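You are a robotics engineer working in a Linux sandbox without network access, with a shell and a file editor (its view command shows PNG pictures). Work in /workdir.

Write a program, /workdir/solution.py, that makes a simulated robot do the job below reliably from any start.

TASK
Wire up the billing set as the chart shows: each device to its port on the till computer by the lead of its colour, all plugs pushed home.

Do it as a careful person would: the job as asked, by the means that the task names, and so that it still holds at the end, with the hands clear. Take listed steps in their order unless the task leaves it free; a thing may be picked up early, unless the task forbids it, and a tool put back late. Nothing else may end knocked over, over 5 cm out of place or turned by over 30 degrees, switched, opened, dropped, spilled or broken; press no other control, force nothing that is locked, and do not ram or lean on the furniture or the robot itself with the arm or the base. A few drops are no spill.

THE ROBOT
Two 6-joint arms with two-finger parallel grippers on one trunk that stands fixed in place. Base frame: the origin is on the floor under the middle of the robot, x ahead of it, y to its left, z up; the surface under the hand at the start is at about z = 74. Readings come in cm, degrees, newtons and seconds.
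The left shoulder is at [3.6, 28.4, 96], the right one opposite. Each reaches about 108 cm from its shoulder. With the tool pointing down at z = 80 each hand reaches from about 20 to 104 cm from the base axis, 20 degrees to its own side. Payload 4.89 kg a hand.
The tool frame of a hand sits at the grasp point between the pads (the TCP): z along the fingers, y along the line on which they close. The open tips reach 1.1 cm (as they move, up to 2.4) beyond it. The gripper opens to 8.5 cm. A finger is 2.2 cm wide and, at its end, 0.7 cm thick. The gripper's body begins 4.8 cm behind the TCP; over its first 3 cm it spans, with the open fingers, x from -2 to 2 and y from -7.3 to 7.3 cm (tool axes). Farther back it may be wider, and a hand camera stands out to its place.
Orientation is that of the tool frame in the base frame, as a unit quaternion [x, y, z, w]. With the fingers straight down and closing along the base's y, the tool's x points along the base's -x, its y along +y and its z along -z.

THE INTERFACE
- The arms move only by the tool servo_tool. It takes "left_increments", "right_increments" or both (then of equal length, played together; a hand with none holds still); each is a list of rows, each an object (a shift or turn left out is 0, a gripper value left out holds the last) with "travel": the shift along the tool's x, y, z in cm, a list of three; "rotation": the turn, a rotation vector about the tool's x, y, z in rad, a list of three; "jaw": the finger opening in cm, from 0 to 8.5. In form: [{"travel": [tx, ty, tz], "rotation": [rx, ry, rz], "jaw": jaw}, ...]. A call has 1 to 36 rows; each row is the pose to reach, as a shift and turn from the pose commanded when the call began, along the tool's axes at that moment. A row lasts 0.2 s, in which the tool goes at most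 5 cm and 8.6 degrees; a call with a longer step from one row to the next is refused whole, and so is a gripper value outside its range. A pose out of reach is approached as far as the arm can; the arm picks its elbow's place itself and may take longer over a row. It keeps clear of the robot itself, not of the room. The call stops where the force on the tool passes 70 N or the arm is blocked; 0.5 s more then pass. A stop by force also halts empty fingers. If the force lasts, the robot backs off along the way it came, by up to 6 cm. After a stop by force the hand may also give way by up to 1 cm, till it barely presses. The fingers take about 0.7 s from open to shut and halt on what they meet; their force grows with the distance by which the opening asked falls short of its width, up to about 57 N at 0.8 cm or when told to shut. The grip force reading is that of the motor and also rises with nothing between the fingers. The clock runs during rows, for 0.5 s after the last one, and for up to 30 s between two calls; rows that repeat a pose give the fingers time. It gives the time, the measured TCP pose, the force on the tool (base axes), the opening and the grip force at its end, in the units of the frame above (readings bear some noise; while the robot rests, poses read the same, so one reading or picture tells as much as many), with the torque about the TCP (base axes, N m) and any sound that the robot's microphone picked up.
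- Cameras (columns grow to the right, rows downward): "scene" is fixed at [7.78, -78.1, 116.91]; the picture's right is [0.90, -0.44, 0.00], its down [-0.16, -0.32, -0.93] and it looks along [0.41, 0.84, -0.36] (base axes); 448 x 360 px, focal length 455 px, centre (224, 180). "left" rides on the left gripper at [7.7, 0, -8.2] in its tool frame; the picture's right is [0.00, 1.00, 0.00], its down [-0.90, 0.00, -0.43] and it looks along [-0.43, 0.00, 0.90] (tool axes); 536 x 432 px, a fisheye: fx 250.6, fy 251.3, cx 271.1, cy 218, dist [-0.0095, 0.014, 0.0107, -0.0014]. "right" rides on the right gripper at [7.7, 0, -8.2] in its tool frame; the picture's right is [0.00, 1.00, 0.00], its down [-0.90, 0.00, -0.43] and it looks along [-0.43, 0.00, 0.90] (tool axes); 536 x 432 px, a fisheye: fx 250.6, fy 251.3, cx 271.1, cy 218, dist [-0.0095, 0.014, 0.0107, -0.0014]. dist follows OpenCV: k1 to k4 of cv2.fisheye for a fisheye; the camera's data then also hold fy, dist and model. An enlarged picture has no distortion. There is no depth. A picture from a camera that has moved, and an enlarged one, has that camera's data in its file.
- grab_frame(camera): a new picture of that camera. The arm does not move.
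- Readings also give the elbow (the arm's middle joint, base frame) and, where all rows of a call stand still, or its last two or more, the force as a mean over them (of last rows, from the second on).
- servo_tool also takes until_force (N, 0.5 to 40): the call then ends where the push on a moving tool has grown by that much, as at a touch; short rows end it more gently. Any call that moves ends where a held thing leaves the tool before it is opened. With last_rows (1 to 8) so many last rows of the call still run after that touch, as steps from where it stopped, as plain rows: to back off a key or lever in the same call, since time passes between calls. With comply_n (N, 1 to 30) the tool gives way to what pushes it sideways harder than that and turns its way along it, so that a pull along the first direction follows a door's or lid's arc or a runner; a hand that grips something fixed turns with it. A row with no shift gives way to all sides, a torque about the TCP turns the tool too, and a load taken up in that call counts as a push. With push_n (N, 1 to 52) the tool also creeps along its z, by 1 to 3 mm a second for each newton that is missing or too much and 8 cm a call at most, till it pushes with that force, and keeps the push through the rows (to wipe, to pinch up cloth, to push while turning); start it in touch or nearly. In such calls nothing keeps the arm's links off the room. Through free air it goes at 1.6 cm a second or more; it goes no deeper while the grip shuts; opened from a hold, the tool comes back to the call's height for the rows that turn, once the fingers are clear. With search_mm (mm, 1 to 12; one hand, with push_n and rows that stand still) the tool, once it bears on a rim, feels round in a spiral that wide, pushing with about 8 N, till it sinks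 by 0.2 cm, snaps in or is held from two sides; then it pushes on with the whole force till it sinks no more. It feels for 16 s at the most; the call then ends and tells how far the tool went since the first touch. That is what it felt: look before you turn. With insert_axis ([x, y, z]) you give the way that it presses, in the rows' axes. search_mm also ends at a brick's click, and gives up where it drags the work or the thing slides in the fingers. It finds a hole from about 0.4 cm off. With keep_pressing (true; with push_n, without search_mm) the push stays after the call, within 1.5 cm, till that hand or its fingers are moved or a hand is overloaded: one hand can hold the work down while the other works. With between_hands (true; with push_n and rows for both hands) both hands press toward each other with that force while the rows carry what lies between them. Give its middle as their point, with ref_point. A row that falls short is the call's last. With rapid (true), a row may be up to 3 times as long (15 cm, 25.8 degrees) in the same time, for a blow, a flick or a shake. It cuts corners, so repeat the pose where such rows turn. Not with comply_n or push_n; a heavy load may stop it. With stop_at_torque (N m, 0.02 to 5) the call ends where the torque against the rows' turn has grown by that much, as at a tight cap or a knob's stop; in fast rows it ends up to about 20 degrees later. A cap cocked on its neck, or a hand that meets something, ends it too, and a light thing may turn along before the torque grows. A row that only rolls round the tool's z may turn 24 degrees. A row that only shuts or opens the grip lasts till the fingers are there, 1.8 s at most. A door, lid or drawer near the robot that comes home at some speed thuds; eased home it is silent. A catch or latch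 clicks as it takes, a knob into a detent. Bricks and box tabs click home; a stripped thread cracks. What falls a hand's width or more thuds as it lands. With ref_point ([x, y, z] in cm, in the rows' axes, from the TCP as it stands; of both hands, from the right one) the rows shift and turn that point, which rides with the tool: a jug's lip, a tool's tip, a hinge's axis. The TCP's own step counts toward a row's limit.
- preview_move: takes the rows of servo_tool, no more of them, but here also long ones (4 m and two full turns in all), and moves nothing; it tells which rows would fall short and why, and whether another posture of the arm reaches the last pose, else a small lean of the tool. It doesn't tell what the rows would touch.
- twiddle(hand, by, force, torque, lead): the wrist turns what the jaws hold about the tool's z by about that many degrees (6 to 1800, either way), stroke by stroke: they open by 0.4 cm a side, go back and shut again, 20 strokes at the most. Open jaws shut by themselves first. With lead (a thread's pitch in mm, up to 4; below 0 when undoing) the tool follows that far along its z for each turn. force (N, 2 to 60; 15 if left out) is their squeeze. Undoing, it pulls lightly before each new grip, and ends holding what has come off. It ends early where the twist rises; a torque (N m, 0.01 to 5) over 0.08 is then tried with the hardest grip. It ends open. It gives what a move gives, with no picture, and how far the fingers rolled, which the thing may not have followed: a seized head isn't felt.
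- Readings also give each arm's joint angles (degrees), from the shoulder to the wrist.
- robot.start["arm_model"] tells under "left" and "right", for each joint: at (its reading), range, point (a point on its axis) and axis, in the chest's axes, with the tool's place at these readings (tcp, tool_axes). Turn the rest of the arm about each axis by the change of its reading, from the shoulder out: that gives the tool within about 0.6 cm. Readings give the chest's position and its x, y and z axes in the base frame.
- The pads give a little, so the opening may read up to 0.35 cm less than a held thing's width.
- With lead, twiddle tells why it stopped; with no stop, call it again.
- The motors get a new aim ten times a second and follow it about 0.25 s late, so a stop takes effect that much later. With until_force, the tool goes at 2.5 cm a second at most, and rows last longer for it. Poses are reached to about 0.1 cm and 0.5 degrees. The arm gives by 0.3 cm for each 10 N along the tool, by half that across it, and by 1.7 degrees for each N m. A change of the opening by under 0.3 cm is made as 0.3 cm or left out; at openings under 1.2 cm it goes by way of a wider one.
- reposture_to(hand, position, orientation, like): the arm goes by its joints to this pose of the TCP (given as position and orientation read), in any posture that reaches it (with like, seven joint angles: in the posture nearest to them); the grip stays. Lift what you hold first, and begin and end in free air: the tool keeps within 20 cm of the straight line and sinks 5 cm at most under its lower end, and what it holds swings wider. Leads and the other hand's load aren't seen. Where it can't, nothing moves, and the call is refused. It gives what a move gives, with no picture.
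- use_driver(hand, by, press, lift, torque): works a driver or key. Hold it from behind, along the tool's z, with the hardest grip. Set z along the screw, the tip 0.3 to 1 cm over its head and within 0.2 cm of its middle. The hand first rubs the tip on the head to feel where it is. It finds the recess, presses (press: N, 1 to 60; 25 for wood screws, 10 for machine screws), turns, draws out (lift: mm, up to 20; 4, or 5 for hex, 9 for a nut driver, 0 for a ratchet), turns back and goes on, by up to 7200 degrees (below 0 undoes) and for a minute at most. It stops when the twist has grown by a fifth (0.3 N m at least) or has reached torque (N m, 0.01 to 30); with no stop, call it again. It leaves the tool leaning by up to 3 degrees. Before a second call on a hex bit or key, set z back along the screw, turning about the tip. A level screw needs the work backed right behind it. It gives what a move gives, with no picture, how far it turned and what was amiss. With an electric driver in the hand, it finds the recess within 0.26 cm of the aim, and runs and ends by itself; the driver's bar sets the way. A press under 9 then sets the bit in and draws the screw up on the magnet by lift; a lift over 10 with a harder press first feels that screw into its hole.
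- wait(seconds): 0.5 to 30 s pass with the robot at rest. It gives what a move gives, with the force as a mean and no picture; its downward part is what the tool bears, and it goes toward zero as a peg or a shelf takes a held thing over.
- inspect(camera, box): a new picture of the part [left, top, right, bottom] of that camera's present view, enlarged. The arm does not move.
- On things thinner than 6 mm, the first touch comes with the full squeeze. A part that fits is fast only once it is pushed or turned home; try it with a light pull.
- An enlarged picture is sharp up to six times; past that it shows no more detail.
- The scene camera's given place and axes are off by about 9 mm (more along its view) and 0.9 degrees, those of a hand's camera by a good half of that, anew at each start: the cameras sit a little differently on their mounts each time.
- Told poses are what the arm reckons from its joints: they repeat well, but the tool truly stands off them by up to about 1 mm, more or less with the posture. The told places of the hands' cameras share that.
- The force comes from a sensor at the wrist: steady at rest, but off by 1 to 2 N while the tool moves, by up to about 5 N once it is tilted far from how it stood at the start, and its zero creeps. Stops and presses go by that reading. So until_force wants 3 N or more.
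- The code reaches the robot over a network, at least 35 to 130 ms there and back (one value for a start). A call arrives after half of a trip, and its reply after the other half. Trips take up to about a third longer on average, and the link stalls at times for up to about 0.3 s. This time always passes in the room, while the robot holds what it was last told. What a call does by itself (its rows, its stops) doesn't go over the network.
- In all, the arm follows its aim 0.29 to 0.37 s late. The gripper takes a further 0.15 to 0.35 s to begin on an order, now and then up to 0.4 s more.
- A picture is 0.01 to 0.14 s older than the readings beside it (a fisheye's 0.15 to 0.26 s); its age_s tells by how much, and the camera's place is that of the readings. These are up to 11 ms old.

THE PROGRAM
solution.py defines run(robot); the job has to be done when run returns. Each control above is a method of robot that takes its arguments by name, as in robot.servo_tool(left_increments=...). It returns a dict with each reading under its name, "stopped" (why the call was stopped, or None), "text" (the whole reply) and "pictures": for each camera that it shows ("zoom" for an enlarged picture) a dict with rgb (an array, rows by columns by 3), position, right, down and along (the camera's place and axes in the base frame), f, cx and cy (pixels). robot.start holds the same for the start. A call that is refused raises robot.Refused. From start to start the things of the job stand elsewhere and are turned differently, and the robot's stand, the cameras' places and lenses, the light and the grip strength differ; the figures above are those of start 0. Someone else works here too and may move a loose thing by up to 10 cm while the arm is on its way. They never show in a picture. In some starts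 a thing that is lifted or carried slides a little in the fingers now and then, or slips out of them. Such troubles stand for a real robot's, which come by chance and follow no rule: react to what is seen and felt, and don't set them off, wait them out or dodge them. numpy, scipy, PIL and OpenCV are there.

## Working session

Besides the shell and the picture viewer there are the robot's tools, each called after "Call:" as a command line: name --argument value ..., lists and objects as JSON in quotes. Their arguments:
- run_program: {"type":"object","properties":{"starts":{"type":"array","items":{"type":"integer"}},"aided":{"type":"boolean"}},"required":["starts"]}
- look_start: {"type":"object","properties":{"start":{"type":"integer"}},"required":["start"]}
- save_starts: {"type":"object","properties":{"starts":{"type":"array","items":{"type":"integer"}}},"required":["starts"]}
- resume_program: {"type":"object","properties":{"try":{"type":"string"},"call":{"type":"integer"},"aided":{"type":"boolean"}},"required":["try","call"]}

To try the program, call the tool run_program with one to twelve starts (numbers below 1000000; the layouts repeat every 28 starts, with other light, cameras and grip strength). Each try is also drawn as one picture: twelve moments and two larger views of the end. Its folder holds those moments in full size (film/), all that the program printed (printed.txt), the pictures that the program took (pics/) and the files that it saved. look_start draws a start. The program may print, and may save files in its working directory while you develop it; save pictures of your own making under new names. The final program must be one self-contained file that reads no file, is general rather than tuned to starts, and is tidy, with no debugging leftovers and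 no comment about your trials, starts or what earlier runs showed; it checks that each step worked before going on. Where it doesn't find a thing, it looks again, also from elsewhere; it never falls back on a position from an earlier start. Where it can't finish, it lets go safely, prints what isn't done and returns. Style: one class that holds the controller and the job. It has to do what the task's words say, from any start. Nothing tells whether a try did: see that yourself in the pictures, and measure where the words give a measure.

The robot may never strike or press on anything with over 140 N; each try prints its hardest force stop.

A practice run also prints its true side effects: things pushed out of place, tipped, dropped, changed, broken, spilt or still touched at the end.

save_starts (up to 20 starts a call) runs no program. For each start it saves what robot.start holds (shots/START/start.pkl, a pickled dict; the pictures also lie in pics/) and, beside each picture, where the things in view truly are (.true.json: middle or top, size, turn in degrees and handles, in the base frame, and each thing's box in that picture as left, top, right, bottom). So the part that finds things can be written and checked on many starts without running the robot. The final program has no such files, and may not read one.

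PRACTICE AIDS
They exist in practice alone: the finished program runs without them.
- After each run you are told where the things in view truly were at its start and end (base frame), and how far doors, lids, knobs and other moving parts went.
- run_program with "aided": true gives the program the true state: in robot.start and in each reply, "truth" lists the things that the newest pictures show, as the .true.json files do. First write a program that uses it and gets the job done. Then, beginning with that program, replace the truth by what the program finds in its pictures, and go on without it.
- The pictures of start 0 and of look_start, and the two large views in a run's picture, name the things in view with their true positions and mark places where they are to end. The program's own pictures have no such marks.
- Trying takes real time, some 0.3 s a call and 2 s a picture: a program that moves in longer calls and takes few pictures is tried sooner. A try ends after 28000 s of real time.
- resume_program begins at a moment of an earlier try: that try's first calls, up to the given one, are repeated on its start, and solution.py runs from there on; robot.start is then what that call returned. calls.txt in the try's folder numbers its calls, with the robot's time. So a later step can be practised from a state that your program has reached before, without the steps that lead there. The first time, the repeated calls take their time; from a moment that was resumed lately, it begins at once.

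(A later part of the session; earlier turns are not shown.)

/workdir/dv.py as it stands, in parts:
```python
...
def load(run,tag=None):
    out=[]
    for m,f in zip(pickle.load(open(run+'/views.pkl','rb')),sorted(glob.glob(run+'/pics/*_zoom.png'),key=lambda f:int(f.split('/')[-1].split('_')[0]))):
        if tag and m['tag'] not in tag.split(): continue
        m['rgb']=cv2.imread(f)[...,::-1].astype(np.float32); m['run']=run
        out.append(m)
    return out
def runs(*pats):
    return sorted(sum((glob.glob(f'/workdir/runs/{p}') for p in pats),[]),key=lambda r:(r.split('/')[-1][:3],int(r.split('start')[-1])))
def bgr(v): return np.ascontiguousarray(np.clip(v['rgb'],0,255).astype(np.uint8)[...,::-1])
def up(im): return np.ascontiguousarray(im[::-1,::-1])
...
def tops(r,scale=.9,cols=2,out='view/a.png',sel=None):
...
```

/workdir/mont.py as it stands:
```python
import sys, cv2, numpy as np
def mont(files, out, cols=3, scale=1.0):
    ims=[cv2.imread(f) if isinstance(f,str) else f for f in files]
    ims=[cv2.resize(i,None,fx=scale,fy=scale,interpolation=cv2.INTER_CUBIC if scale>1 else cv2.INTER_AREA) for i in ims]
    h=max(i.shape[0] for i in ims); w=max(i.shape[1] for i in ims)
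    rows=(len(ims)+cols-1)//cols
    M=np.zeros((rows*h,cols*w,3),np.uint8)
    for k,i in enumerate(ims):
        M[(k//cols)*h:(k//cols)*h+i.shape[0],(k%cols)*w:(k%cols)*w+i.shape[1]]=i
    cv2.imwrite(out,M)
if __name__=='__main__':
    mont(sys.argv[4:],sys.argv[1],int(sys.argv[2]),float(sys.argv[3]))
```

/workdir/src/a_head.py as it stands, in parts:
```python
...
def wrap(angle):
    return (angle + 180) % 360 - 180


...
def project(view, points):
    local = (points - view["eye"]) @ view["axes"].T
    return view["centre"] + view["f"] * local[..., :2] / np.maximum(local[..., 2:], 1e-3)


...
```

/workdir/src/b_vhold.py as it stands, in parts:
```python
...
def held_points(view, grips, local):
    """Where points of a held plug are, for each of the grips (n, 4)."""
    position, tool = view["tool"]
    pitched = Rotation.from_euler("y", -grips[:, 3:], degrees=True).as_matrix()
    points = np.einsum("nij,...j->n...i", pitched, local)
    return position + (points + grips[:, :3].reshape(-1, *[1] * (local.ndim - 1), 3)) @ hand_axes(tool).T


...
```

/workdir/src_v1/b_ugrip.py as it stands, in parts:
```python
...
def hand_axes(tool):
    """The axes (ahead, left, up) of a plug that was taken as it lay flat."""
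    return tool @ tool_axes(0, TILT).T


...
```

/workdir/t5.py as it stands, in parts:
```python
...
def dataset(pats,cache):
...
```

```bash
cd /workdir && cat src/d_job.py src/z_dev.py
```

```text
    # ----- the leads on the table -----

    def survey(self, shift):
        """Look down on the counter with both cameras; note where the plugs and cables lie."""
        spots = {hand: np.array([shift[0], shift[1] + SIDE[hand] * 17 - 3, 0]) for hand in HANDS}
        self.move({hand: (located(self.counter, 95, spot - (7.5, 0, 0)), tool_axes(0, 0))
                   for hand, spot in spots.items()}, dict.fromkeys(HANDS, 8.5), hold=2)
        views = [self.look(hand, located(self.counter, TABLE_Z, spot - (11, 0, 0)), 150)
                 for hand, spot in spots.items()]
        self.grid = grid = table_grid(self.counter[:2] - (31, 38), self.counter[:2] + (8, 34.5))
        left, right = (lead_masks(view, grid) for view in views)
        on_left = grid[..., 1] > self.counter[1] + shift[1] - 3
        self.masks = {colour: np.where(on_left, left[colour], right[colour]) for colour in COLOURS}
        self.plugs, self.courses = {}, {}
        for colour in COLOURS:
            seated = [located(self.socket(*key), LYING_Z, [-BODY / 2, 0, 0])
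                      for key in sorted(self.filled) if key[0] == colour]
            found = [place for score, place in
                     find_plugs(self.masks[colour], grid, colour, [view["eye"] for view in views])
                     if all(np.linalg.norm(place[:2] - point[:2]) > 2.5 for point in seated)
                     and clearance(located(place, LYING_Z, [[0, 0, 0]]), self.blocks()) > 0]
            self.plugs[colour] = sorted(found[:2 - len(seated)], key=lambda place: -place[1])
            ends = self.plugs[colour] + seated
            if len(ends) == 2:
                self.courses[colour] = trace_cable(self.masks, grid, colour, *ends)
        self.note("survey", {c[0]: [np.round(p, 1) for p in v] for c, v in self.plugs.items() if v})

    def covers(self, colour):
        """The other leads that lie on this one."""
        if colour not in self.courses:
            return []
        lengths = covered_by(self.masks, self.grid, colour, self.courses[colour])
        return [other for other, length in lengths.items() if length > 0.2]

    def loops(self):
        """The outlines of the leads that are plugged in at both ends."""
        return {colour: course[:, :2].astype(np.float32) for colour, course in self.courses.items()
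                if not self.open_ends(colour)}

    def can_take(self, hand, place, width, margin=0.0):
        """Whether the housings and the arm's own base leave room to take something at a place."""
        position, axes = grasp_pose(place, 0.35)
        wrist = position - 27 * axes[:, 2]
        bearing = np.degrees(np.arctan2(*(wrist[:2] - ARM_BASE[hand])[::-1]))
        return (28.5 + 2 * margin < np.linalg.norm(wrist[:2] - ARM_BASE[hand]) < 88
                and abs(wrap(place[2]) - bearing) < 160 and abs(wrap(place[2])) < 175
                and clearance(position + gripper_points(width + 1.4) @ axes.T, self.blocks()) > 0.4 + margin)

    def hands_for(self, colour, places, margin=0.0):
        """Which hand takes which of a lead's loose plugs (the left one first); None if one can't."""
        width = PLUG[colour][0]
        if len(places) == 2 and places[0][1] - places[1][1] > 28:
            handles = dict(zip(HANDS, places))
            fits = all(self.can_take(hand, place, width, margin) for hand, place in handles.items())
            return handles if fits else None
        first = DEVICE_HAND[colour]
        if self.open_ends(colour) == ["till"]:
            first = "left" if places[0][1] > 0 else "right"
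        for hand in (first, OTHER[first]):
            for place in places[::SIDE[hand]]:
                if self.can_take(hand, place, width, margin):
                    return {hand: place}
        return None

    def in_way(self, colour, place):
        """How badly a plug at a place would lie under this lead once it is plugged in (0 to 2)."""
        face = self.places["till"][0]
        sockets = np.array([self.socket(colour, end)[:2] for end in ("till", "device")])
        sockets[:, 0] = np.maximum(sockets[:, 0], face) - 4
        around = np.linalg.norm(sockets - place[:2], axis=1).sum()
        within = sockets[:, 1].min() - 4 < place[1] < sockets[:, 1].max() + 4
        return within * (np.clip((41 - around) / 4, 0, 1) + (place[0] > face - 8))

    def trouble(self, colour):
        """How awkward it would be to wire this lead next."""
        places = self.plugs[colour]
        loose = [other for other in COLOURS if other != colour and self.open_ends(other)]
        early = colour == "red" and ("blue", "device") not in self.filled and self.printer_excess() > 0.8
        return (3 * len(set(self.covers(colour)) & set(loose))
                + 2 * sum(self.in_way(colour, place) for other in loose for place in self.plugs[other])
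                + sum(min(crowding(self.masks, self.grid, colour, place, PLUG[colour][0]), 2)
                      - 0.05 * (place[0] - self.counter[0]) for place in places)
                + (self.hands_for(colour, places) is None) + 12 * early + 6 * (colour not in self.courses)
                + 2 * self.setbacks[colour] - 7 * (len(self.open_ends(colour)) == 1))

    def plan_tug(self, colour):
        """Where to take a lead and where to draw it so that its plugs come free.

        Gives the hand, the place and width of what it takes, and the place to draw that to.
        """
        course, plugs, width = self.courses[colour], self.plugs[colour], PLUG[colour][0]
        arc = np.r_[0, np.cumsum(np.linalg.norm(np.diff(course, axis=0), axis=1))]
        arc *= min(1, (LEAD_SPAN + 1) / arc[-1])
        handles = [(place, width, length) for place, length in zip(plugs, (0, arc[-1]))]
        for k in np.searchsorted(arc, np.arange(6, arc[-1] - 7, 2.0)):
            along = course[k - 6] - course[k + 6]
            yaw = np.degrees(np.arctan2(along[1], along[0]))
            handles += [(np.array([*course[k, :2], wrap(yaw + turn)]), CABLE, arc[k]) for turn in (0, 180)]
        best = (np.inf, None)
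        for place, size, length in handles:
            hand = "left" if place[1] > 0 else "right"
            crowd = crowding(self.masks, self.grid, colour, place, size)
            if not self.can_take(hand, place, size) or (size == CABLE and crowd > 0.1):
                continue
            for way, distance in itertools.product(range(0, 360, 30), (4, 7, 10, 14, 18)):
                target = place + distance * heading(way)
                cost = distance + 4 * (size == CABLE) + 5 * crowd + 0.05 * abs(place[2])
                if cost > best[0]:
                    continue
                ends = [drawn_along(end, place, target, slack) for end, slack in
                        zip([*plugs, course[-1]], (length, arc[-1] - length))]
                if len(plugs) == 1 and np.linalg.norm(ends.pop()[:2] - course[-1, :2]) > 0:
                    continue
                cost += sum(8 * crowding(self.masks, self.grid, colour, end, width) for end in ends)
                cost += 0.5 * sum(abs(np.linalg.norm(end[:2] - target[:2]) - slack)
                                  for end, slack in zip(ends, (length, arc[-1] - length)))
                ends.sort(key=lambda end: -end[1])
                if (cost < best[0] and all(map(self.on_counter, [target, *ends]))
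                        and self.can_take(hand, target, size, 0.5) and self.hands_for(colour, ends, 1.5)):
                    best = (cost, (hand, place, size, target))
        return best[1]

    def on_counter(self, place):
        return -27 < place[0] - self.counter[0] < 0 and -31 < place[1] - self.counter[1] < 31

    # ----- taking and leaving -----

    def take(self, colour, handles, width):
        """Close the hands on a lead at {hand: place}, on its plugs or, if that thin, its cable."""
        cable = width == CABLE
        tilt = 2.0 if cable else TILT
        goals = {hand: raised(grasp_pose(place, 0, tilt), 11) for hand, place in handles.items()}
        if not all(self.reaches(hand, pose, raised(pose, -11)) for hand, pose in goals.items()):
            self.note("NO REACH", handles)
            return False
        idle = {hand: self.parked(hand) for hand in HANDS if hand not in handles}
        if not self.move({**goals, **idle}, dict.fromkeys(handles, width + 1.4), hold=2):
            return False
        places = {}
        for hand, place in handles.items():
            view = self.look(hand, located(place, LYING_Z, [0, 0, 0]), 80)
            grid = table_grid(place[:2] - 6, place[:2] + 6)
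            masks = lead_masks(view, grid)
            found = ([find_cable(masks[colour], grid, place)] if cable else
                     [seen for _, seen in find_plugs(masks[colour], grid, colour, [view["eye"]])])
            found = [seen for seen in found if seen is not None and np.linalg.norm(seen[:2] - place[:2]) < 1.5
                     and abs(wrap(seen[2] - place[2])) < 25 and self.can_take(hand, seen, width, -0.3)]
            if not found:
                self.note("NOT SEEN CLOSE", hand, colour, place)
                return False
            places[hand] = found[0]
            crowded = crowding(masks, grid, colour, found[0], width) > 0.1
            goals[hand] = grasp_pose(found[0], 0.08 if cable else 0.6 if crowded else 0.33, tilt)
        self.move({hand: raised(pose, 2) for hand, pose in goals.items()}, hold=0)
        self.move(goals, step=0.5, until_force=10)
        if all(self.pose(hand)[0][2] < pose[0][2] + 0.25 for hand, pose in goals.items()):
            self.shut(goals)
        self.note("grasp", colour, {hand: (self.width(hand), self.pose(hand)[0][2]) for hand in goals})
        if any(abs(self.width(hand) - width) > (0.25 if cable else 0.14) for hand in goals):
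            self.release(dict.fromkeys(goals, width + 1.4))
            return False
        for hand, place in places.items():
            if not cable:
                self.note_grip(hand, located(place, TABLE_Z + PLUG[colour][1] / 2, [0, 0, 0]))
        return True

    def shut(self, hands):
        self.move({hand: self.aim[hand] for hand in hands}, dict.fromkeys(hands, 0.0), hold=3, touching=True)

    def note_grip(self, hand, centre):
        """Remember where in the hand a plug sits that lay level with its centre at a point."""
        position, axes = self.pose(hand)
        self.grips[hand] = np.r_[(centre - position) @ hand_axes(axes) * (1, 0, 1), 0]

    def release(self, openings):
        """Open the hands by so much and lift them off."""
        for hand in openings:
            self.grips.pop(hand, None)
        self.move({hand: self.aim[hand] for hand in openings}, openings, hold=2, touching=True)
        self.move({hand: raised(self.aim[hand], 2) for hand in openings}, step=1, hold=0)
        self.convey({hand: (self.at_height(hand, 90)[0] - hand_axes(self.aim[hand][1])[:, 0], self.aim[hand][1])
                     for hand in openings})

    def tug(self, colour):
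        """Draw a lead across the table to where its plugs can be taken."""
        plan = self.plan_tug(colour) if colour in self.courses else None
        self.note("tug", colour, plan)
        if plan is None or not self.take(colour, {plan[0]: plan[1]}, plan[2]):
            return False
        hand, place, width, target = plan
        position, axes = self.aim[hand]
        self.move({hand: (position + 1.8 * UP, axes)}, step=1, hold=0)
        self.move({hand: (position + np.r_[(target - place)[:2], 1.8], axes)}, step=1.2, hold=0)
        self.move({hand: self.at_height(hand, position[2] + 0.3)}, step=0.5, until_force=6)
        self.release({hand: width + 1.4})
        return True

    def lay_down(self, colour, hand):
        """Put the plug that a hand holds on a free spot of the table nearby."""
        here, width = self.aim[hand][0], PLUG[colour][0]
        spots = [np.array([here[0] + x, here[1] + y, 0.0]) for x in range(-14, 1) for y in range(-8, 9)]
        spots = [spot for spot in spots if self.on_counter(spot) and self.can_take(hand, spot, width, 3)]
        self.note("LAY DOWN", colour, hand, self.grips[hand])
        if spots:
            spot = min(spots, key=lambda spot: np.linalg.norm(spot[:2] - here[:2])
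                       + 8 * crowding(self.masks, self.grid, colour, spot, width))
            self.convey({hand: raised(grasp_pose(spot, 0), 5)})
        self.move({hand: self.at_height(hand, TABLE_Z + FINGERTIP + 0.5)}, step=0.5, until_force=4)
        self.release({hand: width + 1.4})

    def lift_out(self, colour):
        """Lift the held lead, and draw it out from under the loops of the leads already wired."""
        if len(self.grips) == 2:
            self.convey({hand: raised(self.aim[hand], 3.5) for hand in HANDS})
        loops = self.loops()
        over = [other for other in self.covers(colour) if other in loops]
        hooks = {hand: [other for other in loops
                        if cv2.pointPolygonTest(loops[other], self.aim[hand][0][:2].tolist(), False) > 0]
                 for hand in self.grips}
        self.note("lift", colour, self.covers(colour), hooks)
        if len(self.grips) == 2 and over:
            clear = min([loops[other][:, 0].min() - 5 for other in over] + [self.counter[0] - 20])
            clear = max(clear, 26, self.counter[0] - 27)
            x = {hand: min(self.aim[hand][0][0], self.counter[0] - 8 if hooks[hand] else clear) for hand in HANDS}
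            half = np.sqrt((LEAD_SPAN - 1.6) ** 2 - (x["left"] - x["right"]) ** 2) / 2
            across = np.degrees(np.arctan2(2 * half, x["left"] - x["right"]))
            middle = np.clip(np.mean([self.aim[hand][0][1] for hand in HANDS]),
                             0.9 * (26 - x["right"]), 0.9 * (x["left"] - 26))
            self.convey({hand: (np.array([x[hand], middle + SIDE[hand] * half, self.aim[hand][0][2]]),
                                tool_axes(across + 90 * (SIDE[hand] - 1), TILT)) for hand in HANDS},
                        until_force=5)
        if self.grips:
            front = min(place[0] for place in self.places.values()) - 8
            low = any(hooks.values()) or set(self.covers(colour)) - set(over)
            self.convey({hand: (np.array([min(self.aim[hand][0][0], front), self.aim[hand][0][1], 84 if low else 87]),
                                self.aim[hand][1]) for hand in self.grips})

    # ----- plugging -----

    def present(self, colour, end, hand):
        """Bring a hand's plug over the place before a socket, and the other hand out of its way."""
        socket, other = self.socket(colour, end), OTHER[hand]
        aside = self.parked(other)
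        if other in self.grips:
            aside = np.array([self.counter[0] - 10, socket[1] + SIDE[other] * 27, 84]), tool_axes(0, TILT)
        self.convey({hand: raised(plugging_pose(socket, self.grips[hand], 7), 6.5), other: aside})

    def sight(self, colour, end, hand, gap, reach):
        """Hold the plug this far before its socket and see where both are; tells whether it did."""
        socket = self.socket(colour, end)
        pose = plugging_pose(socket, self.grips[hand], gap)
        if not self.move({hand: pose}, step=2, hold=2) or hand not in self.grips:
            return False
        view = self.look(hand, located(socket, SOCKET_Z, [-gap / 2 - 1.2, 0, 0.3]), 70)
        score, place = find_rim(view, socket, colour, reach)
        shade = label_shade(view, place)
        label = min(COLOURS, key=lambda other: np.linalg.norm(shade - self.shades[hand][other]))
        grip = fit_grip(view, self.grips[hand], colour)
        if score < 0.8 or label != colour or reach > 1: self.note("rim", colour, end, score, label, (place - socket)[:2], grip - self.grips[hand])  # dev
        if score < 0.3 or label != colour:
            return False
        self.set_socket(colour, end, place)
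        if (abs(grip - self.grips[hand]) > (0.3, 1, 0.15, 2.5)).any():
            self.grips[hand] = grip
        return True

    def push(self, colour, end, hand, gap, lift):
        """Push the plug in from this gap, step by step, till it snaps home.

        A light device slides back to the rail behind it first.
        """
        socket = self.socket(colour, end)
        ahead = heading(socket[2])
        home, axes = raised(plugging_pose(socket, self.grips[hand], 0), lift)
        if not self.move({hand: (home - gap * ahead, axes)}, step=1, hold=2):
            return False
        home = home + self.aim[hand][0] - self.pose(hand)[0]
        rest, load, snapped, moved, slid = self.force(hand), 0.0, False, True, 0.0
        trace = []  # dev
        while moved and load < 50 and gap > -14 and not snapped and hand in self.grips:
            gap -= 0.45 if load < 6 else 0.25
            moved = self.move({hand: (home - gap * ahead, axes)}, step=0.25, touching=True)
            load, depth = (rest - self.force(hand)) @ ahead, (self.pose(hand)[0] - home) @ ahead
            snapped = "snap" in self.reading["text"]
            if load < 12:
                slid = max(depth + 0.5, 0)
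            trace.append(f"{depth:.1f}:{load:.0f}")  # dev
        self.note("push" if snapped else "PUSH FAILED", colour, end, lift, " ".join(trace), (self.force(hand) - rest)[1:])
        self.set_socket(colour, end, socket + slid * ahead)
        back = (self.pose(hand)[0] - home) @ ahead if snapped else slid - PLUG[colour][2] - 1.5
        self.move({hand: (home + back * ahead, axes)}, step=0.3, touching=True)
        return snapped

    def is_held_well(self, colour, end, hand):
        """Whether the plug sits so in the fingers that they leave it room to go home."""
        ahead, _, up, pitch = self.grips[hand]
        return ahead > -0.2 and -3.0 < up < -1.3 and -20 < pitch < 16

    def plug_in(self, colour, end, hand):
        """Put the plug that a hand holds into a socket, and let go of it there."""
        tip = PLUG[colour][2]
        self.present(colour, end, hand)
        for lift in (0, 0, 0.2, -0.2):
            if hand not in self.grips:
                return False
            if not (self.sight(colour, end, hand, tip + 3.5, 1.5) and self.sight(colour, end, hand, tip + 1.3, 0.5)):
                if hand in self.grips and self.find_again(hand, colour, end) and hand in self.grips:
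                    self.present(colour, end, hand)
            elif not self.is_held_well(colour, end, hand):
                return False
            elif self.push(colour, end, hand, tip + 0.5, lift):
                self.filled.add((colour, end))
                self.leave(colour, end, hand)
                return True
        return False

    def leave(self, colour, end, hand):
        """Let go of a seated plug; the printer is first drawn aside by it if the reader needs room."""
        excess = self.printer_excess()
        if (colour, end) == ("blue", "device") and ("red", "device") not in self.filled and excess > 0.3:
            shift = min(excess, 2.5) * heading(self.places["blue"][2] + 90)
            self.move({hand: (self.aim[hand][0] + shift, self.aim[hand][1])}, step=0.25, touching=True)
            self.places["blue"] = self.places["blue"] + shift
        self.release({hand: PLUG[colour][0] + 0.8})

    def take_seated(self, colour, end, hand, gap):
        """Close a hand on a plug that sticks in its socket, this far from home."""
        centre = located(self.socket(colour, end), SOCKET_Z, [-BODY / 2 - gap, 0, 0])
        pose = raised(grasp_pose([*centre[:2], self.socket(colour, end)[2]], 0), SOCKET_Z - TABLE_Z - 0.3)
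        width = PLUG[colour][0]
        self.move({hand: (pose[0] + (-3, 0, 12), pose[1]), OTHER[hand]: self.parked(OTHER[hand])}, {hand: width + 1.1})
        self.move({hand: (pose[0] + (-0.4, 0, 2.5), pose[1])}, step=1.5)
        if self.move({hand: pose}, step=0.5, until_force=8):
            self.shut([hand])
        self.note("take seated", colour, end, gap, self.width(hand))
        if abs(self.width(hand) - width) > 0.2:
            self.release({hand: width + 0.8})
            return False
        self.note_grip(hand, centre)
        return True

    def wire(self, colour):
        """One go at a lead: free it, or take its loose plugs and put them in."""
        handles = self.hands_for(colour, self.plugs[colour])
        if handles is None:
            return self.tug(colour)
        if not self.take(colour, handles, PLUG[colour][0]):
            return False
        self.lift_out(colour)
        for hand in (DEVICE_HAND[colour], OTHER[DEVICE_HAND[colour]]):
            if hand in self.grips:
                end = self.open_ends(colour)[0 if hand == DEVICE_HAND[colour] else -1]
                if not self.plug_in(colour, end, hand) and hand in self.grips:
                    self.lay_down(colour, hand)
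        return not self.open_ends(colour)

    def check(self, colour, end):
        """See whether a plug is home; one that isn't is pushed again or counted as loose."""
        hand, best = DEVICE_HAND[colour], (0, 0)
        for yaw in (0, 22, -22):
            socket = self.socket(colour, end)
            target = located(socket, LABEL_Z, [0, 0, 0])
            self.move({hand: viewpoint(target, 21, socket[2] + yaw, 16), OTHER[hand]: self.parked(OTHER[hand])},
                      {hand: 8.5}, hold=2)
            view = self.look(hand, target - (1, 0, 1), 50)
            place = find_labels(view, socket, (1.5, 1.5), {colour: 0}, self.shades[hand], turns=(0,))[1]
            place, misfit = fit_labels(view, place, {colour: 0})
            score, gap = plug_gap(view, np.r_[place[:2], socket[2]], colour)
            self.note("check", colour, end, place - socket, misfit, score, gap)
            if misfit < 0.08:
                if score > 0.25 and gap < 0.4:
                    return True
                best = max(best, (score, gap))
        if best[0] > 0.25 and self.take_seated(colour, end, hand, best[1]):
            if self.push(colour, end, hand, best[1], 0):
                self.leave(colour, end, hand)
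                return False
            if hand in self.grips:
                self.lay_down(colour, hand)
        self.filled.remove((colour, end))
        return False

    def work(self):
        """Wire one lead after another, the least awkward first, till all plugs are seen to be home."""
        self.find_counter()
        for hand in HANDS:
            self.calibrate(hand)
        shifts = itertools.cycle(((3, 6), (-3, -6), (0, 0)))
        shift = (0, 0)
        for _ in range(16):
            self.find_set()
            if len(self.filled) == 2 * len(COLOURS):
                if all([self.check(*key) for key in sorted(self.filled, key=lambda key: -self.socket(*key)[1])]):
                    return True
                continue
            if self.printer_excess() > 0.8 and ("blue", "device") in self.filled and ("red", "device") not in self.filled:
                if self.take_seated("blue", "device", "left", 0):
                    self.leave("blue", "device", "left")
            self.survey(shift)
            ready = [colour for colour in COLOURS if self.plugs[colour] and colour in self.places]
            self.note("trouble", {colour[0]: self.trouble(colour) for colour in ready})
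            colour = min(ready, key=self.trouble, default=None)
            if colour is None or not self.wire(colour):
                shift = next(shifts)
                if colour is not None:
                    self.setbacks[colour] += 1
        return False

    def run(self):
        """Do the job, take the hands away, and tell what is left undone."""
        try:
            done = self.work()
        except (RuntimeError, self.robot.Refused) as error:
            done = False
            print(f"Stopped: {error}")
        for hand in list(self.grips):
            self.move({hand: self.at_height(hand, TABLE_Z + FINGERTIP + 0.5)}, step=0.5, until_force=4)
            self.release({hand: 3.5})
        self.move({hand: self.at_height(hand, 102) for hand in HANDS})
        self.move({hand: self.parked(hand) for hand in HANDS})
        for colour in COLOURS:
            for end in self.open_ends(colour):
                print(f"Not done: the {colour} lead is not in the {DEVICE[colour] if end == 'device' else end}.")
        if not done and len(self.filled) == 2 * len(COLOURS):
            print("Not done: some plugs could not be seen to be home.")


import pickle, sys, time, traceback
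np.set_printoptions(precision=2, suppress=True, linewidth=220)


class Tap:
    def __init__(s, robot):
        s.r, s.start, s.n, s.truth, s.Refused = robot, robot.start, 0, None, robot.Refused
    def __getattr__(s, name):
        def call(**kw):
            s.n += 1
            r = getattr(s.r, name)(**kw)
            if r.get('truth'): s.truth = r['truth']
            return r
        return call


def fmt(w):
    if isinstance(w, (float, np.floating)): return f'{w:.2f}'
    if isinstance(w, (list, tuple)): return '(' + ' '.join(map(fmt, w)) + ')'
    if isinstance(w, dict): return '{' + ' '.join(f'{k}:{fmt(v)}' for k, v in w.items()) + '}'
    return str(w)


class Dev(Wiring):
    def __init__(s, robot):
        s.log = open('log.txt', 'w'); s.views = []
        super().__init__(Tap(robot))
    def note(s, *words):
        s.log.write(f"[{s.robot.n} {s.reading['clock']:.0f}s] " + ' '.join(map(fmt, words)) + '\n'); s.log.flush()
    def look(s, hand, target, half):
        v = super().look(hand, target, half)
        m = {k: x for k, x in v.items() if k != 'rgb'}
        L = sys._getframe(1).f_locals
        f = sys._getframe(1)
        while f.f_code.co_name.startswith('<'): f = f.f_back
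        m.update(n=s.robot.n, tag=f.f_code.co_name, hand=hand, target=target, mount=s.mount[hand], truth=s.robot.truth,
                 places=dict(s.places), counter=s.counter, filled=set(s.filled), grips=dict(s.grips), grip=s.grips.get(hand), end=L.get('end'), width=s.width(hand), shades=s.shades[hand], colour=L.get('colour'), shift=f.f_locals.get('shift'), setbacks=dict(s.setbacks))
        s.views.append(m); pickle.dump(s.views, open('views.pkl', 'wb'))
        return v
    def move(s, goals, *a, **k):
        held = set(s.grips)
        ok = super().move(goals, *a, **k)
        f = sys._getframe(1)
        while f.f_code.co_name in ('convey', 'shut'): f = f.f_back
        if held - set(s.grips): s.note('LOST', held - set(s.grips), f.f_code.co_name)
        if not ok: s.note('SHORT', f.f_code.co_name, (s.reading['stopped'] or '')[11:75], {h: (g[0] - s.pose(h)[0], s.force(h)) for h, g in goals.items()})
        elif f.f_code.co_name not in ('push', 'leave') and max(np.linalg.norm(s.force(h)) for h in HANDS) > 7: s.note('FORCE', f.f_code.co_name, [s.force(h) for h in HANDS])
        if 'heard' in s.reading and f.f_code.co_name != 'push': s.note('HEARD', f.f_code.co_name, s.reading['heard'])
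        return ok


def run(robot):
    w = Dev(robot)
    try: w.run()
    except Exception: w.note('CRASH', traceback.format_exc())
    w.note('END', len(w.filled))
```

```bash
cd /workdir && cat t5.py t3.py dv.py sv.py lg.sh res.py mk.sh; ls /tmp/sights.pkl; ls runs | tr '\n' ' '; df -h . | tail -1
```

```text
exec(open('t3.py').read().split("if __name__")[0])
import os
def dataset(pats,cache):
    if os.path.exists(cache): return pickle.load(open(cache,'rb'))
    D=[]
    for r in runs(*pats):
        last={}
        for v in load(r,'sight'):
            if v['grip'] is None or not v['truth']: continue
            try: tg=true_grip(v)
            except ValueError: continue
            if np.linalg.norm(tg[:3])>4: continue
            if v['colour']=='yellow': tg[0]-=.2
            k=(v['hand'],v['colour'],v['end'])
            v['first']= v['n']-last.get(k,(-99,))[0]>22
            if v['first']: last[k]=(v['n'],v['grip'])
            last[k]=(v['n'],last[k][1]); v['nom']=last[k][1]; v['tg']=tg; v['truth']=None; v['rgb']=v['rgb'].astype(np.uint8); D.append(v)
    pickle.dump(D,open(cache,'wb')); return D
if __name__=='__main__':
    D=dataset(['016*'],'/tmp/sights.pkl'); print(len(D))
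    R={c:[] for c in COLOURS}; bad=[]
    for v in D:
        w={**v,'rgb':v['rgb'].astype(np.float32)}
        g=fit_grip(w,v['nom'],v['colour']); e=(g-v['tg'])[[0,2,3]]; R[v['colour']].append(e)
        d=(v['tg']-v['nom'])[[0,2,3]]
        if v['first'] and '-s' in sys.argv and (abs(d)>(.25,.15,3)).any(): print(v['run'][-7:],v['n'],v['hand'][0],v['colour'][0],'true slide',d,'err',e)
        if abs(e[1])>.2 or abs(e[2])>6: bad.append((w,g,e))
    for c,r in R.items(): r=np.array(r); print(c,len(r),'median',np.median(r,0),'p90',np.percentile(abs(r),90,axis=0),'bad',((abs(r[:,1])>.2)|(abs(r[:,2])>6)).sum())
    ims=[]
    for w,g,e in bad[::max(1,len(bad)//15)][:15]:
        im=segs(bgr(w),w,held_points(w,g[None],plug_outline(w['colour']))[0]); im=up(im)[210:,140:400].copy(); cv2.putText(im,f"{w['run'][-2:]} {w['n']} {e.round(1)}",(0,15),0,.5,(0,0,255),1); ims.append(im)
    if ims: mont(ims,'view/a.png',5,1)
exec(open('dv.py').read())
def true_grip(v):
    p,a=v['tool']; P=[t for t in v['truth'] if t['name']==v['colour']+' plug']
    t=min(P,key=lambda t:np.linalg.norm(np.array(t['centre'])-p))
    H=hand_axes(a); return np.r_[(t['centre']-p)@H, (t['tilt']-90)-np.degrees(np.arcsin(H[2,0]))]
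if __name__=='__main__':
  ims=[]
  for r in runs(*sys.argv[1:]):
    for v in load(r,'sight')[::2]:
        t=time.time(); g=fit_grip(v,v['grip'],v['colour']); dt=time.time()-t
        tg=true_grip(v)
        print(v['n'],v['hand'][0],v['colour'][0],'fit-true',(g-tg)[[0,2,3]],'true-nom',(tg-v['grip'])[[0,2,3]],f'{dt:.2f}s')
    for v in load(r,'plug_in'):
        c=v['colour']; s=beside(v['till'],PORTS[c]) if v['end']=='till' else v['devices'][c]
        sc,pl=find_labels(v,s,(1.5,1),{c:0},v['shades'],turns=(0,))
        P=min([t for t in v['truth'] if t['name']==c+' plug'],key=lambda t:np.linalg.norm(np.array(t['centre'][:2])-s[:2]))
        s=np.array([P['centre'][0]+1.4,P['centre'][1],s[2]])
        print(c,v['end'],plug_gap(v,s,c),plug_gap(v,s+(.6,0,0),c),plug_gap(v,s+(3,0,0),c))
import glob,pickle,re,sys,time,json
exec(''.join(open(f).read() for f in sorted(glob.glob('/workdir/src/[ab]_*.py'))))
from mont import mont
np.set_printoptions(precision=2,suppress=True,linewidth=220)
def load(run,tag=None):
    out=[]
    for m,f in zip(pickle.load(open(run+'/views.pkl','rb')),sorted(glob.glob(run+'/pics/*_zoom.png'),key=lambda f:int(f.split('/')[-1].split('_')[0]))):
        if tag and m['tag'] not in tag.split(): continue
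        m['rgb']=cv2.imread(f)[...,::-1].astype(np.float32); m['run']=run
        out.append(m)
    return out
def runs(*pats):
    return sorted(sum((glob.glob(f'/workdir/runs/{p}') for p in pats),[]),key=lambda r:(r.split('/')[-1][:3],int(r.split('start')[-1])))
def bgr(v): return np.ascontiguousarray(np.clip(v['rgb'],0,255).astype(np.uint8)[...,::-1])
def up(im): return np.ascontiguousarray(im[::-1,::-1])
def segs(im,v,S,col=(0,255,255)):
    for a,b in project(v,S): cv2.line(im,tuple((a*16).astype(int)),tuple((b*16).astype(int)),col,1,cv2.LINE_AA,4)
    return im
def start_truth(run):
    s=int(run.split('start')[-1])%28
    return [t for t in json.load(open(f'/workdir/shots/{s}/pics/000_scene.true.json'))['things'] if t['name'].endswith('plug')]
def tops(r,scale=.9,cols=2,out='view/a.png',sel=None):
    V=load(r,'survey'); ims=[]
    for k,(a,b) in enumerate(zip(V[::2],V[1::2])):
        if sel and k not in sel: continue
        t=a['counter']; G=table_grid(t[:2]-[31,38],t[:2]+[8,36])
        im=np.where((G[...,1]>t[1]-3+(a.get('shift') or (0,0))[1])[...,None],*[sample(v['rgb'],project(v,G)) for v in(a,b)])
        im=up(np.nan_to_num(im).astype(np.uint8)[...,::-1]); cv2.putText(im,f"{r.split('_')[-1]} n{a['n']}",(5,380),0,.7,(0,0,255),2); ims.append(im)
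    if out: mont(ims,out,cols,scale)
    return ims
exec(open('dv.py').read())
# sv.py RUN n1,n2,.. [cols scale]
r='runs/'+sys.argv[1]; ns=[int(x) for x in sys.argv[2].split(',')]
ims=[]
for v in load(r):
    if v['n'] in ns:
        im=up(bgr(v)); im=(255*(im/255)**.75).astype(np.uint8); cv2.putText(im,f"{v['n']} {v['tag']}",(5,30),0,1,(0,0,255),2); ims.append(cv2.resize(im,(536,536)))
        if v['truth'] and v['colour']: print(v['n'],v['tag'],v['tool'][0],v['grip'],[(t['centre'],t['yaw'],t['tilt']) for t in v['truth'] if t['name']==v['colour']+' plug'])
mont(ims,'view/a.png',int(sys.argv[3]) if len(sys.argv)>3 else 4,float(sys.argv[4]) if len(sys.argv)>4 else .6)
#!/bin/bash
# lg.sh RUN [from to] : log without the routine lines
grep -vE '\] (mount|trouble|check|rim [a-z]+ [a-z]+ (0\.9|1\.0)|push )' runs/$1/log.txt | sed -E 's/ +/ /g; s/\[ /[/g; s/ \]/]/g; s/\.00//g' | awk -v a=${2:-0} -v b=${3:-9999} '{n=substr($1,2)+0; if(n>=a&&n<=b)print}' | cut -c1-${W:-200}
"""res.py RUN CALL BODY.py : build solution.py that resumes RUN at CALL with the state of the first view after it"""
import sys,pickle,base64,subprocess
run,call,body=sys.argv[1],int(sys.argv[2]),sys.argv[3]
V=pickle.load(open(f'runs/{run}/views.pkl','rb'))
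v=next(v for v in V if v['n']>call)
st=dict(places=v['places'],counter=v['counter'],filled=v['filled'],setbacks=v['setbacks'],
  mount={h:[w for w in V if w['hand']==h][-1]['mount'] for h in('left','right')},
  shades={h:[w for w in V if w['hand']==h][-1]['shades'] for h in('left','right')},
  grips=v['grips'])
if 'state' in v: st.update(v['state'])
def plain(x):
    import numpy as np
    if isinstance(x,np.ndarray): return f'np.array({x.tolist()})'
    if isinstance(x,dict): return '{'+','.join(f'{k!r}:{plain(y)}' for k,y in x.items())+'}'
    if isinstance(x,np.floating): return repr(float(x))
    return repr(x)
open('/tmp/extra.py','w').write(f'''
STATE={plain(st)}
def resumed(robot):
    start=dict(robot.start); start['pictures']={{h:robot.grab_frame(camera=h)['pictures'][h] for h in HANDS}}
    class R:
        def __getattr__(s,n): return getattr(robot,n)
    r=R(); r.start=start
    w=Dev(r); w.__dict__.update(STATE); return w
'''+open(body).read())
subprocess.run(['./mk.sh','/tmp/extra.py'])
#!/bin/bash
cat src/[a-z]_*.py $1 > solution.py; python3 -c "import solution"
/tmp/sights.pkl
002_start1 004_start0 005_start0 006_start0 007_start0 008_start0 009_start1 009_start10 009_start11 009_start13 009_start2 009_start3 009_start4 009_start5 009_start6 009_start7 009_start8 009_start9 010_start5 011_start9 012_start10 012_start11 012_start13 012_start15 012_start19 012_start2 012_start22 012_start24 012_start3 012_start4 012_start5 012_start8 013_start0 014_start0 015_start0 016_start0 016_start1 016_start10 016_start11 016_start2 016_start3 016_start4 016_start5 016_start6 016_start7 016_start8 016_start9 /dev/vda        252G  2.6G   79G   4% /
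```

```bash
cd /workdir && cat > t6.py <<'E'
exec(open('t5.py').read().split("if __name__")[0])
D=dataset(['016*'],'/tmp/sights.pkl')
W=[v for v in D if v['colour']=='white']
seen=set(); ims=[]
for v in W:
    k=(v['run'],)
    if k in seen: continue
    seen.add(k)
    w={**v,'rgb':v['rgb'].astype(np.float32)}
    c=project(w,held_points(w,v['tg'][None],np.zeros(3))[0]).astype(int)
    im=bgr(w); im=np.pad(im,((200,200),(200,200),(0,0)))[c[1]+200-110:c[1]+200+110,c[0]+200-90:c[0]+200+90]
    im=up(im); cv2.putText(im,f"{w['run'][-2:]} {w['n']}",(0,15),0,.5,(0,0,255),1); ims.append(im)
mont(ims,'view/a.png',6,1.3)
print(D[0]['rgb'].shape,D[0]['f'])
E
python3 t6.py
```

```text
Traceback (most recent call last):
  File "/workdir/t6.py", line 1, in <module>
    exec(open('t5.py').read().split("if __name__")[0])
    ~~~~^^^^^^^^^^^^^^^^^^^^^^^^^^^^^^^^^^^^^^^^^^^^^^
  File "<string>", line 1
    exec(open('t3.py').read().split("
                                    ^
SyntaxError: unterminated string literal (detected at line 1)
```

View /workdir/view/a.png

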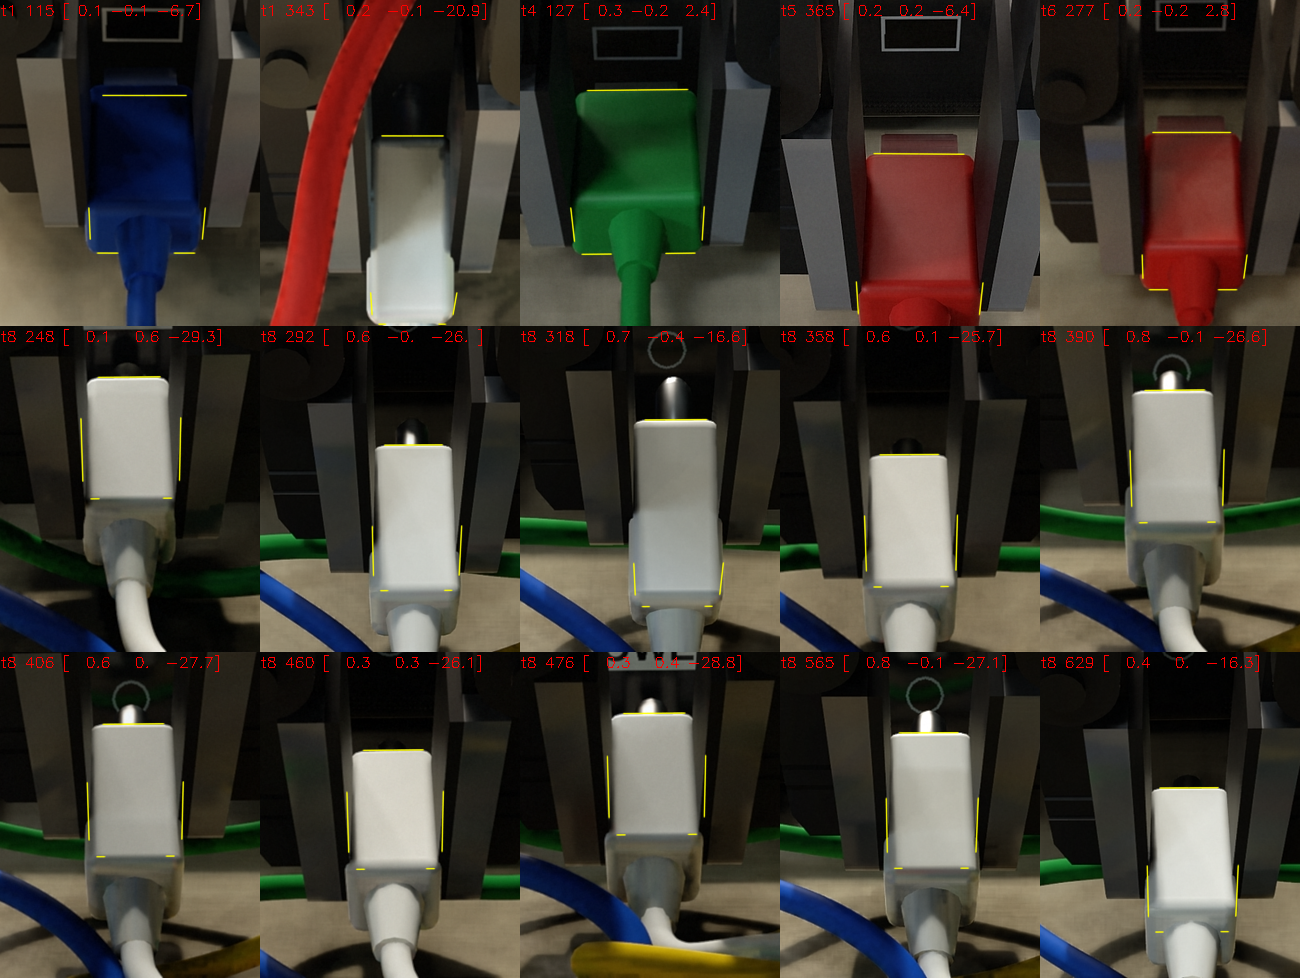

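```bash
cd /workdir && cat > ds.py <<'E'
exec(open('dv.py').read())
import os
def true_grip(v):
    p,a=v['tool']; P=[t for t in v['truth'] if t['name']==v['colour']+' plug']
    t=min(P,key=lambda t:np.linalg.norm(np.array(t['centre'])-p))
    H=hand_axes(a); return np.r_[(t['centre']-p)@H, (t['tilt']-90)-np.degrees(np.arcsin(H[2,0]))]
def dataset(pats,cache):
    if os.path.exists(cache): return pickle.load(open(cache,'rb'))
    D=[]
    for r in runs(*pats):
        last={}
        for v in load(r,'sight'):
            if v['grip'] is None or not v['truth']: continue
            try: tg=true_grip(v)
            except ValueError: continue
            if np.linalg.norm(tg[:3])>4: continue
            if v['colour']=='yellow': tg[0]-=.2
            k=(v['hand'],v['colour'],v['end'])
            v['first']= v['n']-last.get(k,(-99,))[0]>22
            if v['first']: last[k]=(v['n'],v['grip'])
            last[k]=(v['n'],last[k][1]); v['nom']=last[k][1]; v['tg']=tg; v['truth']=None; v['rgb']=v['rgb'].astype(np.uint8); D.append(v)
    pickle.dump(D,open(cache,'wb')); return D
def fl(v): return {**v,'rgb':v['rgb'].astype(np.float32)}
def crop(w,im,g,h=110,b=90):
    c=project(w,held_points(w,g[None],np.zeros(3))[0]).astype(int)
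    return up(np.pad(im,((200,200),(200,200),(0,0)))[c[1]+200-h:c[1]+200+h,c[0]+200-b:c[0]+200+b])
E
cat > t6.py <<'E'
exec(open('ds.py').read())
D=dataset(['016*'],'/tmp/sights.pkl')
W=[v for v in D if v['colour']=='white']
seen=set(); ims=[]
for v in W:
    k=(v['run'],v['end'])
    if k in seen: continue
    seen.add(k); w=fl(v)
    im=crop(w,bgr(w),v['tg'],130,70); cv2.putText(im,f"{w['run'][-2:]} {w['n']}",(0,15),0,.5,(0,0,255),1); ims.append(im)
    print(w['run'][-2:],w['n'],(v['tg']-v['nom'])[[0,2,3]],end='; ')
mont(ims,'view/a.png',8,1.15)
print(D[0]['rgb'].shape,D[0]['f'])
E
python3 t6.py
```

```text
t0 140 [-0.11 -0.03 -0.06]; t0 160 [-0.09 -0.01  5.05]; t1 221 [-0.27  0.04 -0.06]; t1 236 [-0.62 -0.01 -0.06]; t3 162 [-0.11 -0.05  2.82]; t3 178 [-0.1  -0.01  0.05]; t4 294 [-0.18  0.02 -0.06]; t4 314 [-0.06  0.05 -0.06]; t6 160 [-0.08  0.03 -0.06]; t6 176 [-0.2   0.04 -0.17]; t7 89 [-0.1   0.02  0.05]; t7 105 [-0.06  0.01  0.05]; t8 228 [-0.19 -0.03 -0.06]; t8 246 [ 0.02 -0.   -0.18]; t9 206 [-0.21 -0.02  0.05]; t9 220 [ 0.02 -0.05  0.05]; 10 58 [-0.08  0.02 -0.06]; 10 73 [-0.27  0.01 -0.17]; 11 104 [-0.68  0.01 -1.95]; 11 114 [ 0.03 -0.01  1.05]; (536, 536, 3) 809.4
```

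View /workdir/view/a.png

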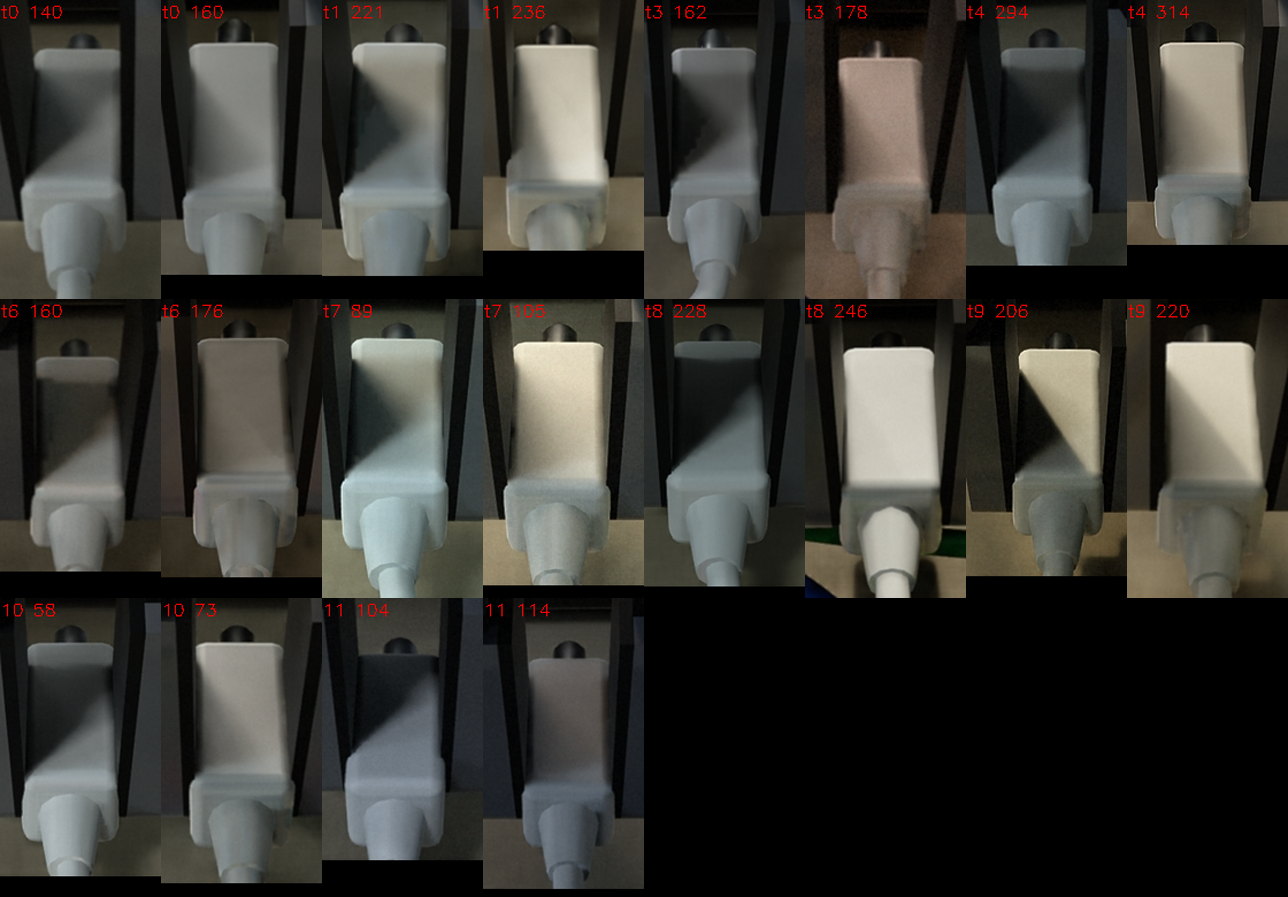

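```bash
cd /workdir && cat > t7.py <<'E'
exec(open('dv.py').read())
ims=[]
for r in runs(*sys.argv[1:]): ims+=tops(r,out=None,sel=[0])[:1]
mont(ims,'view/a.png',3,.62)
E
python3 t7.py '016*'
```

```text
(no output)
```

View /workdir/view/a.png

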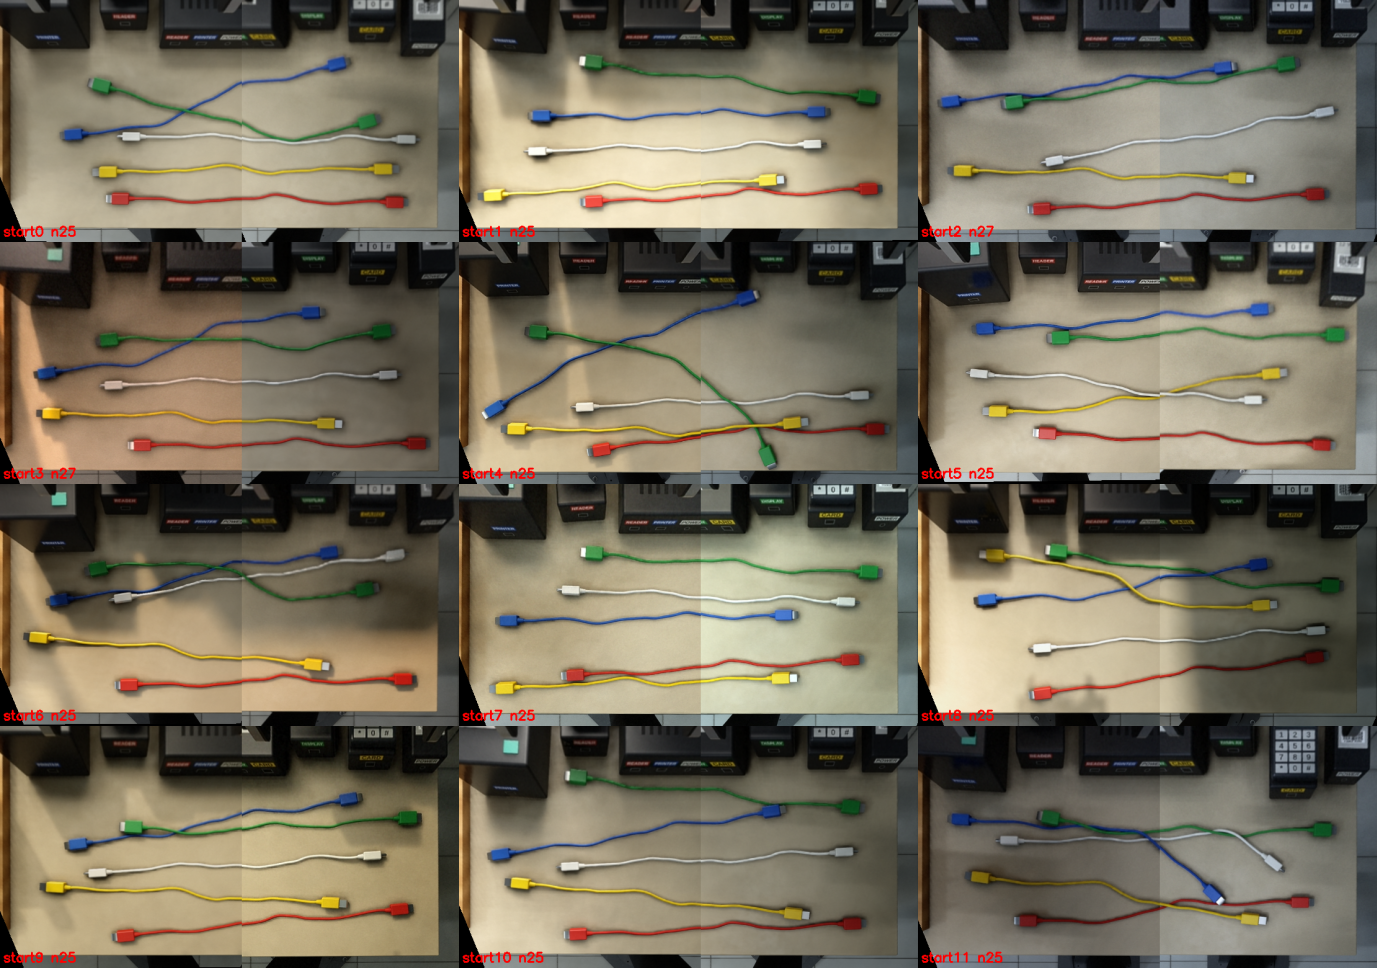

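```bash
cd /workdir && cat > t8.py <<'E'
exec(open('dv.py').read())
for r in runs(*sys.argv[1:]):
    s=int(r.split('start')[-1])%28
    T0=json.load(open(f'shots/{s}/pics/000_scene.true.json'))['things']
    V=pickle.load(open(r+'/views.pkl','rb'))
    v=[v for v in V if v['tag']=='survey'][1]
    out=[]
    for t in v['truth']:
        c=[u for u in T0 if u['name']==t['name']]
        if not c or 'centre' not in t: continue
        d=min(np.linalg.norm(np.subtract(t['centre'],u['centre'])[:2]) for u in c)
        if d>1 and d<25: out.append(f"{t['name']} {d:.1f}")
    last={}
    for v in V:
        for t in v['truth'] or []: last[t['name']]=t
    mv=[]
    for u in T0:
        if 'plug' in u['name'] or 'lead' in u['name'] or u['name'] not in last or 'centre' not in u: continue
        t=last[u['name']]; d=np.linalg.norm(np.subtract(t['centre'],u['centre'])[:2])
        if d>1.5: mv.append(f"{u['name'].replace('bw ','')[:7]} {d:.1f}/{wrap(t['yaw']-u['yaw']):.0f}")
    print(s,out,'|',mv)
print([t['name'] for t in T0])
E
python3 t8.py '016*'
```

```text
0 [] | []
1 [] | ['price d 8.5/11']
2 [] | []
3 [] | ['receipt 1.5/-3']
4 [] | []
5 [] | []
6 [] | []
7 [] | []
8 [] | []
9 [] | []
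10 [] | ['price d 2.1/21']
11 [] | ['receipt 2.6/-3']
['blue lead', 'blue plug', 'blue plug', 'red lead', 'red plug', 'red plug', 'green lead', 'green plug', 'green plug', 'yellow lead', 'yellow plug', 'yellow plug', 'white lead', 'white plug', 'white plug', 'receipt printer']
```

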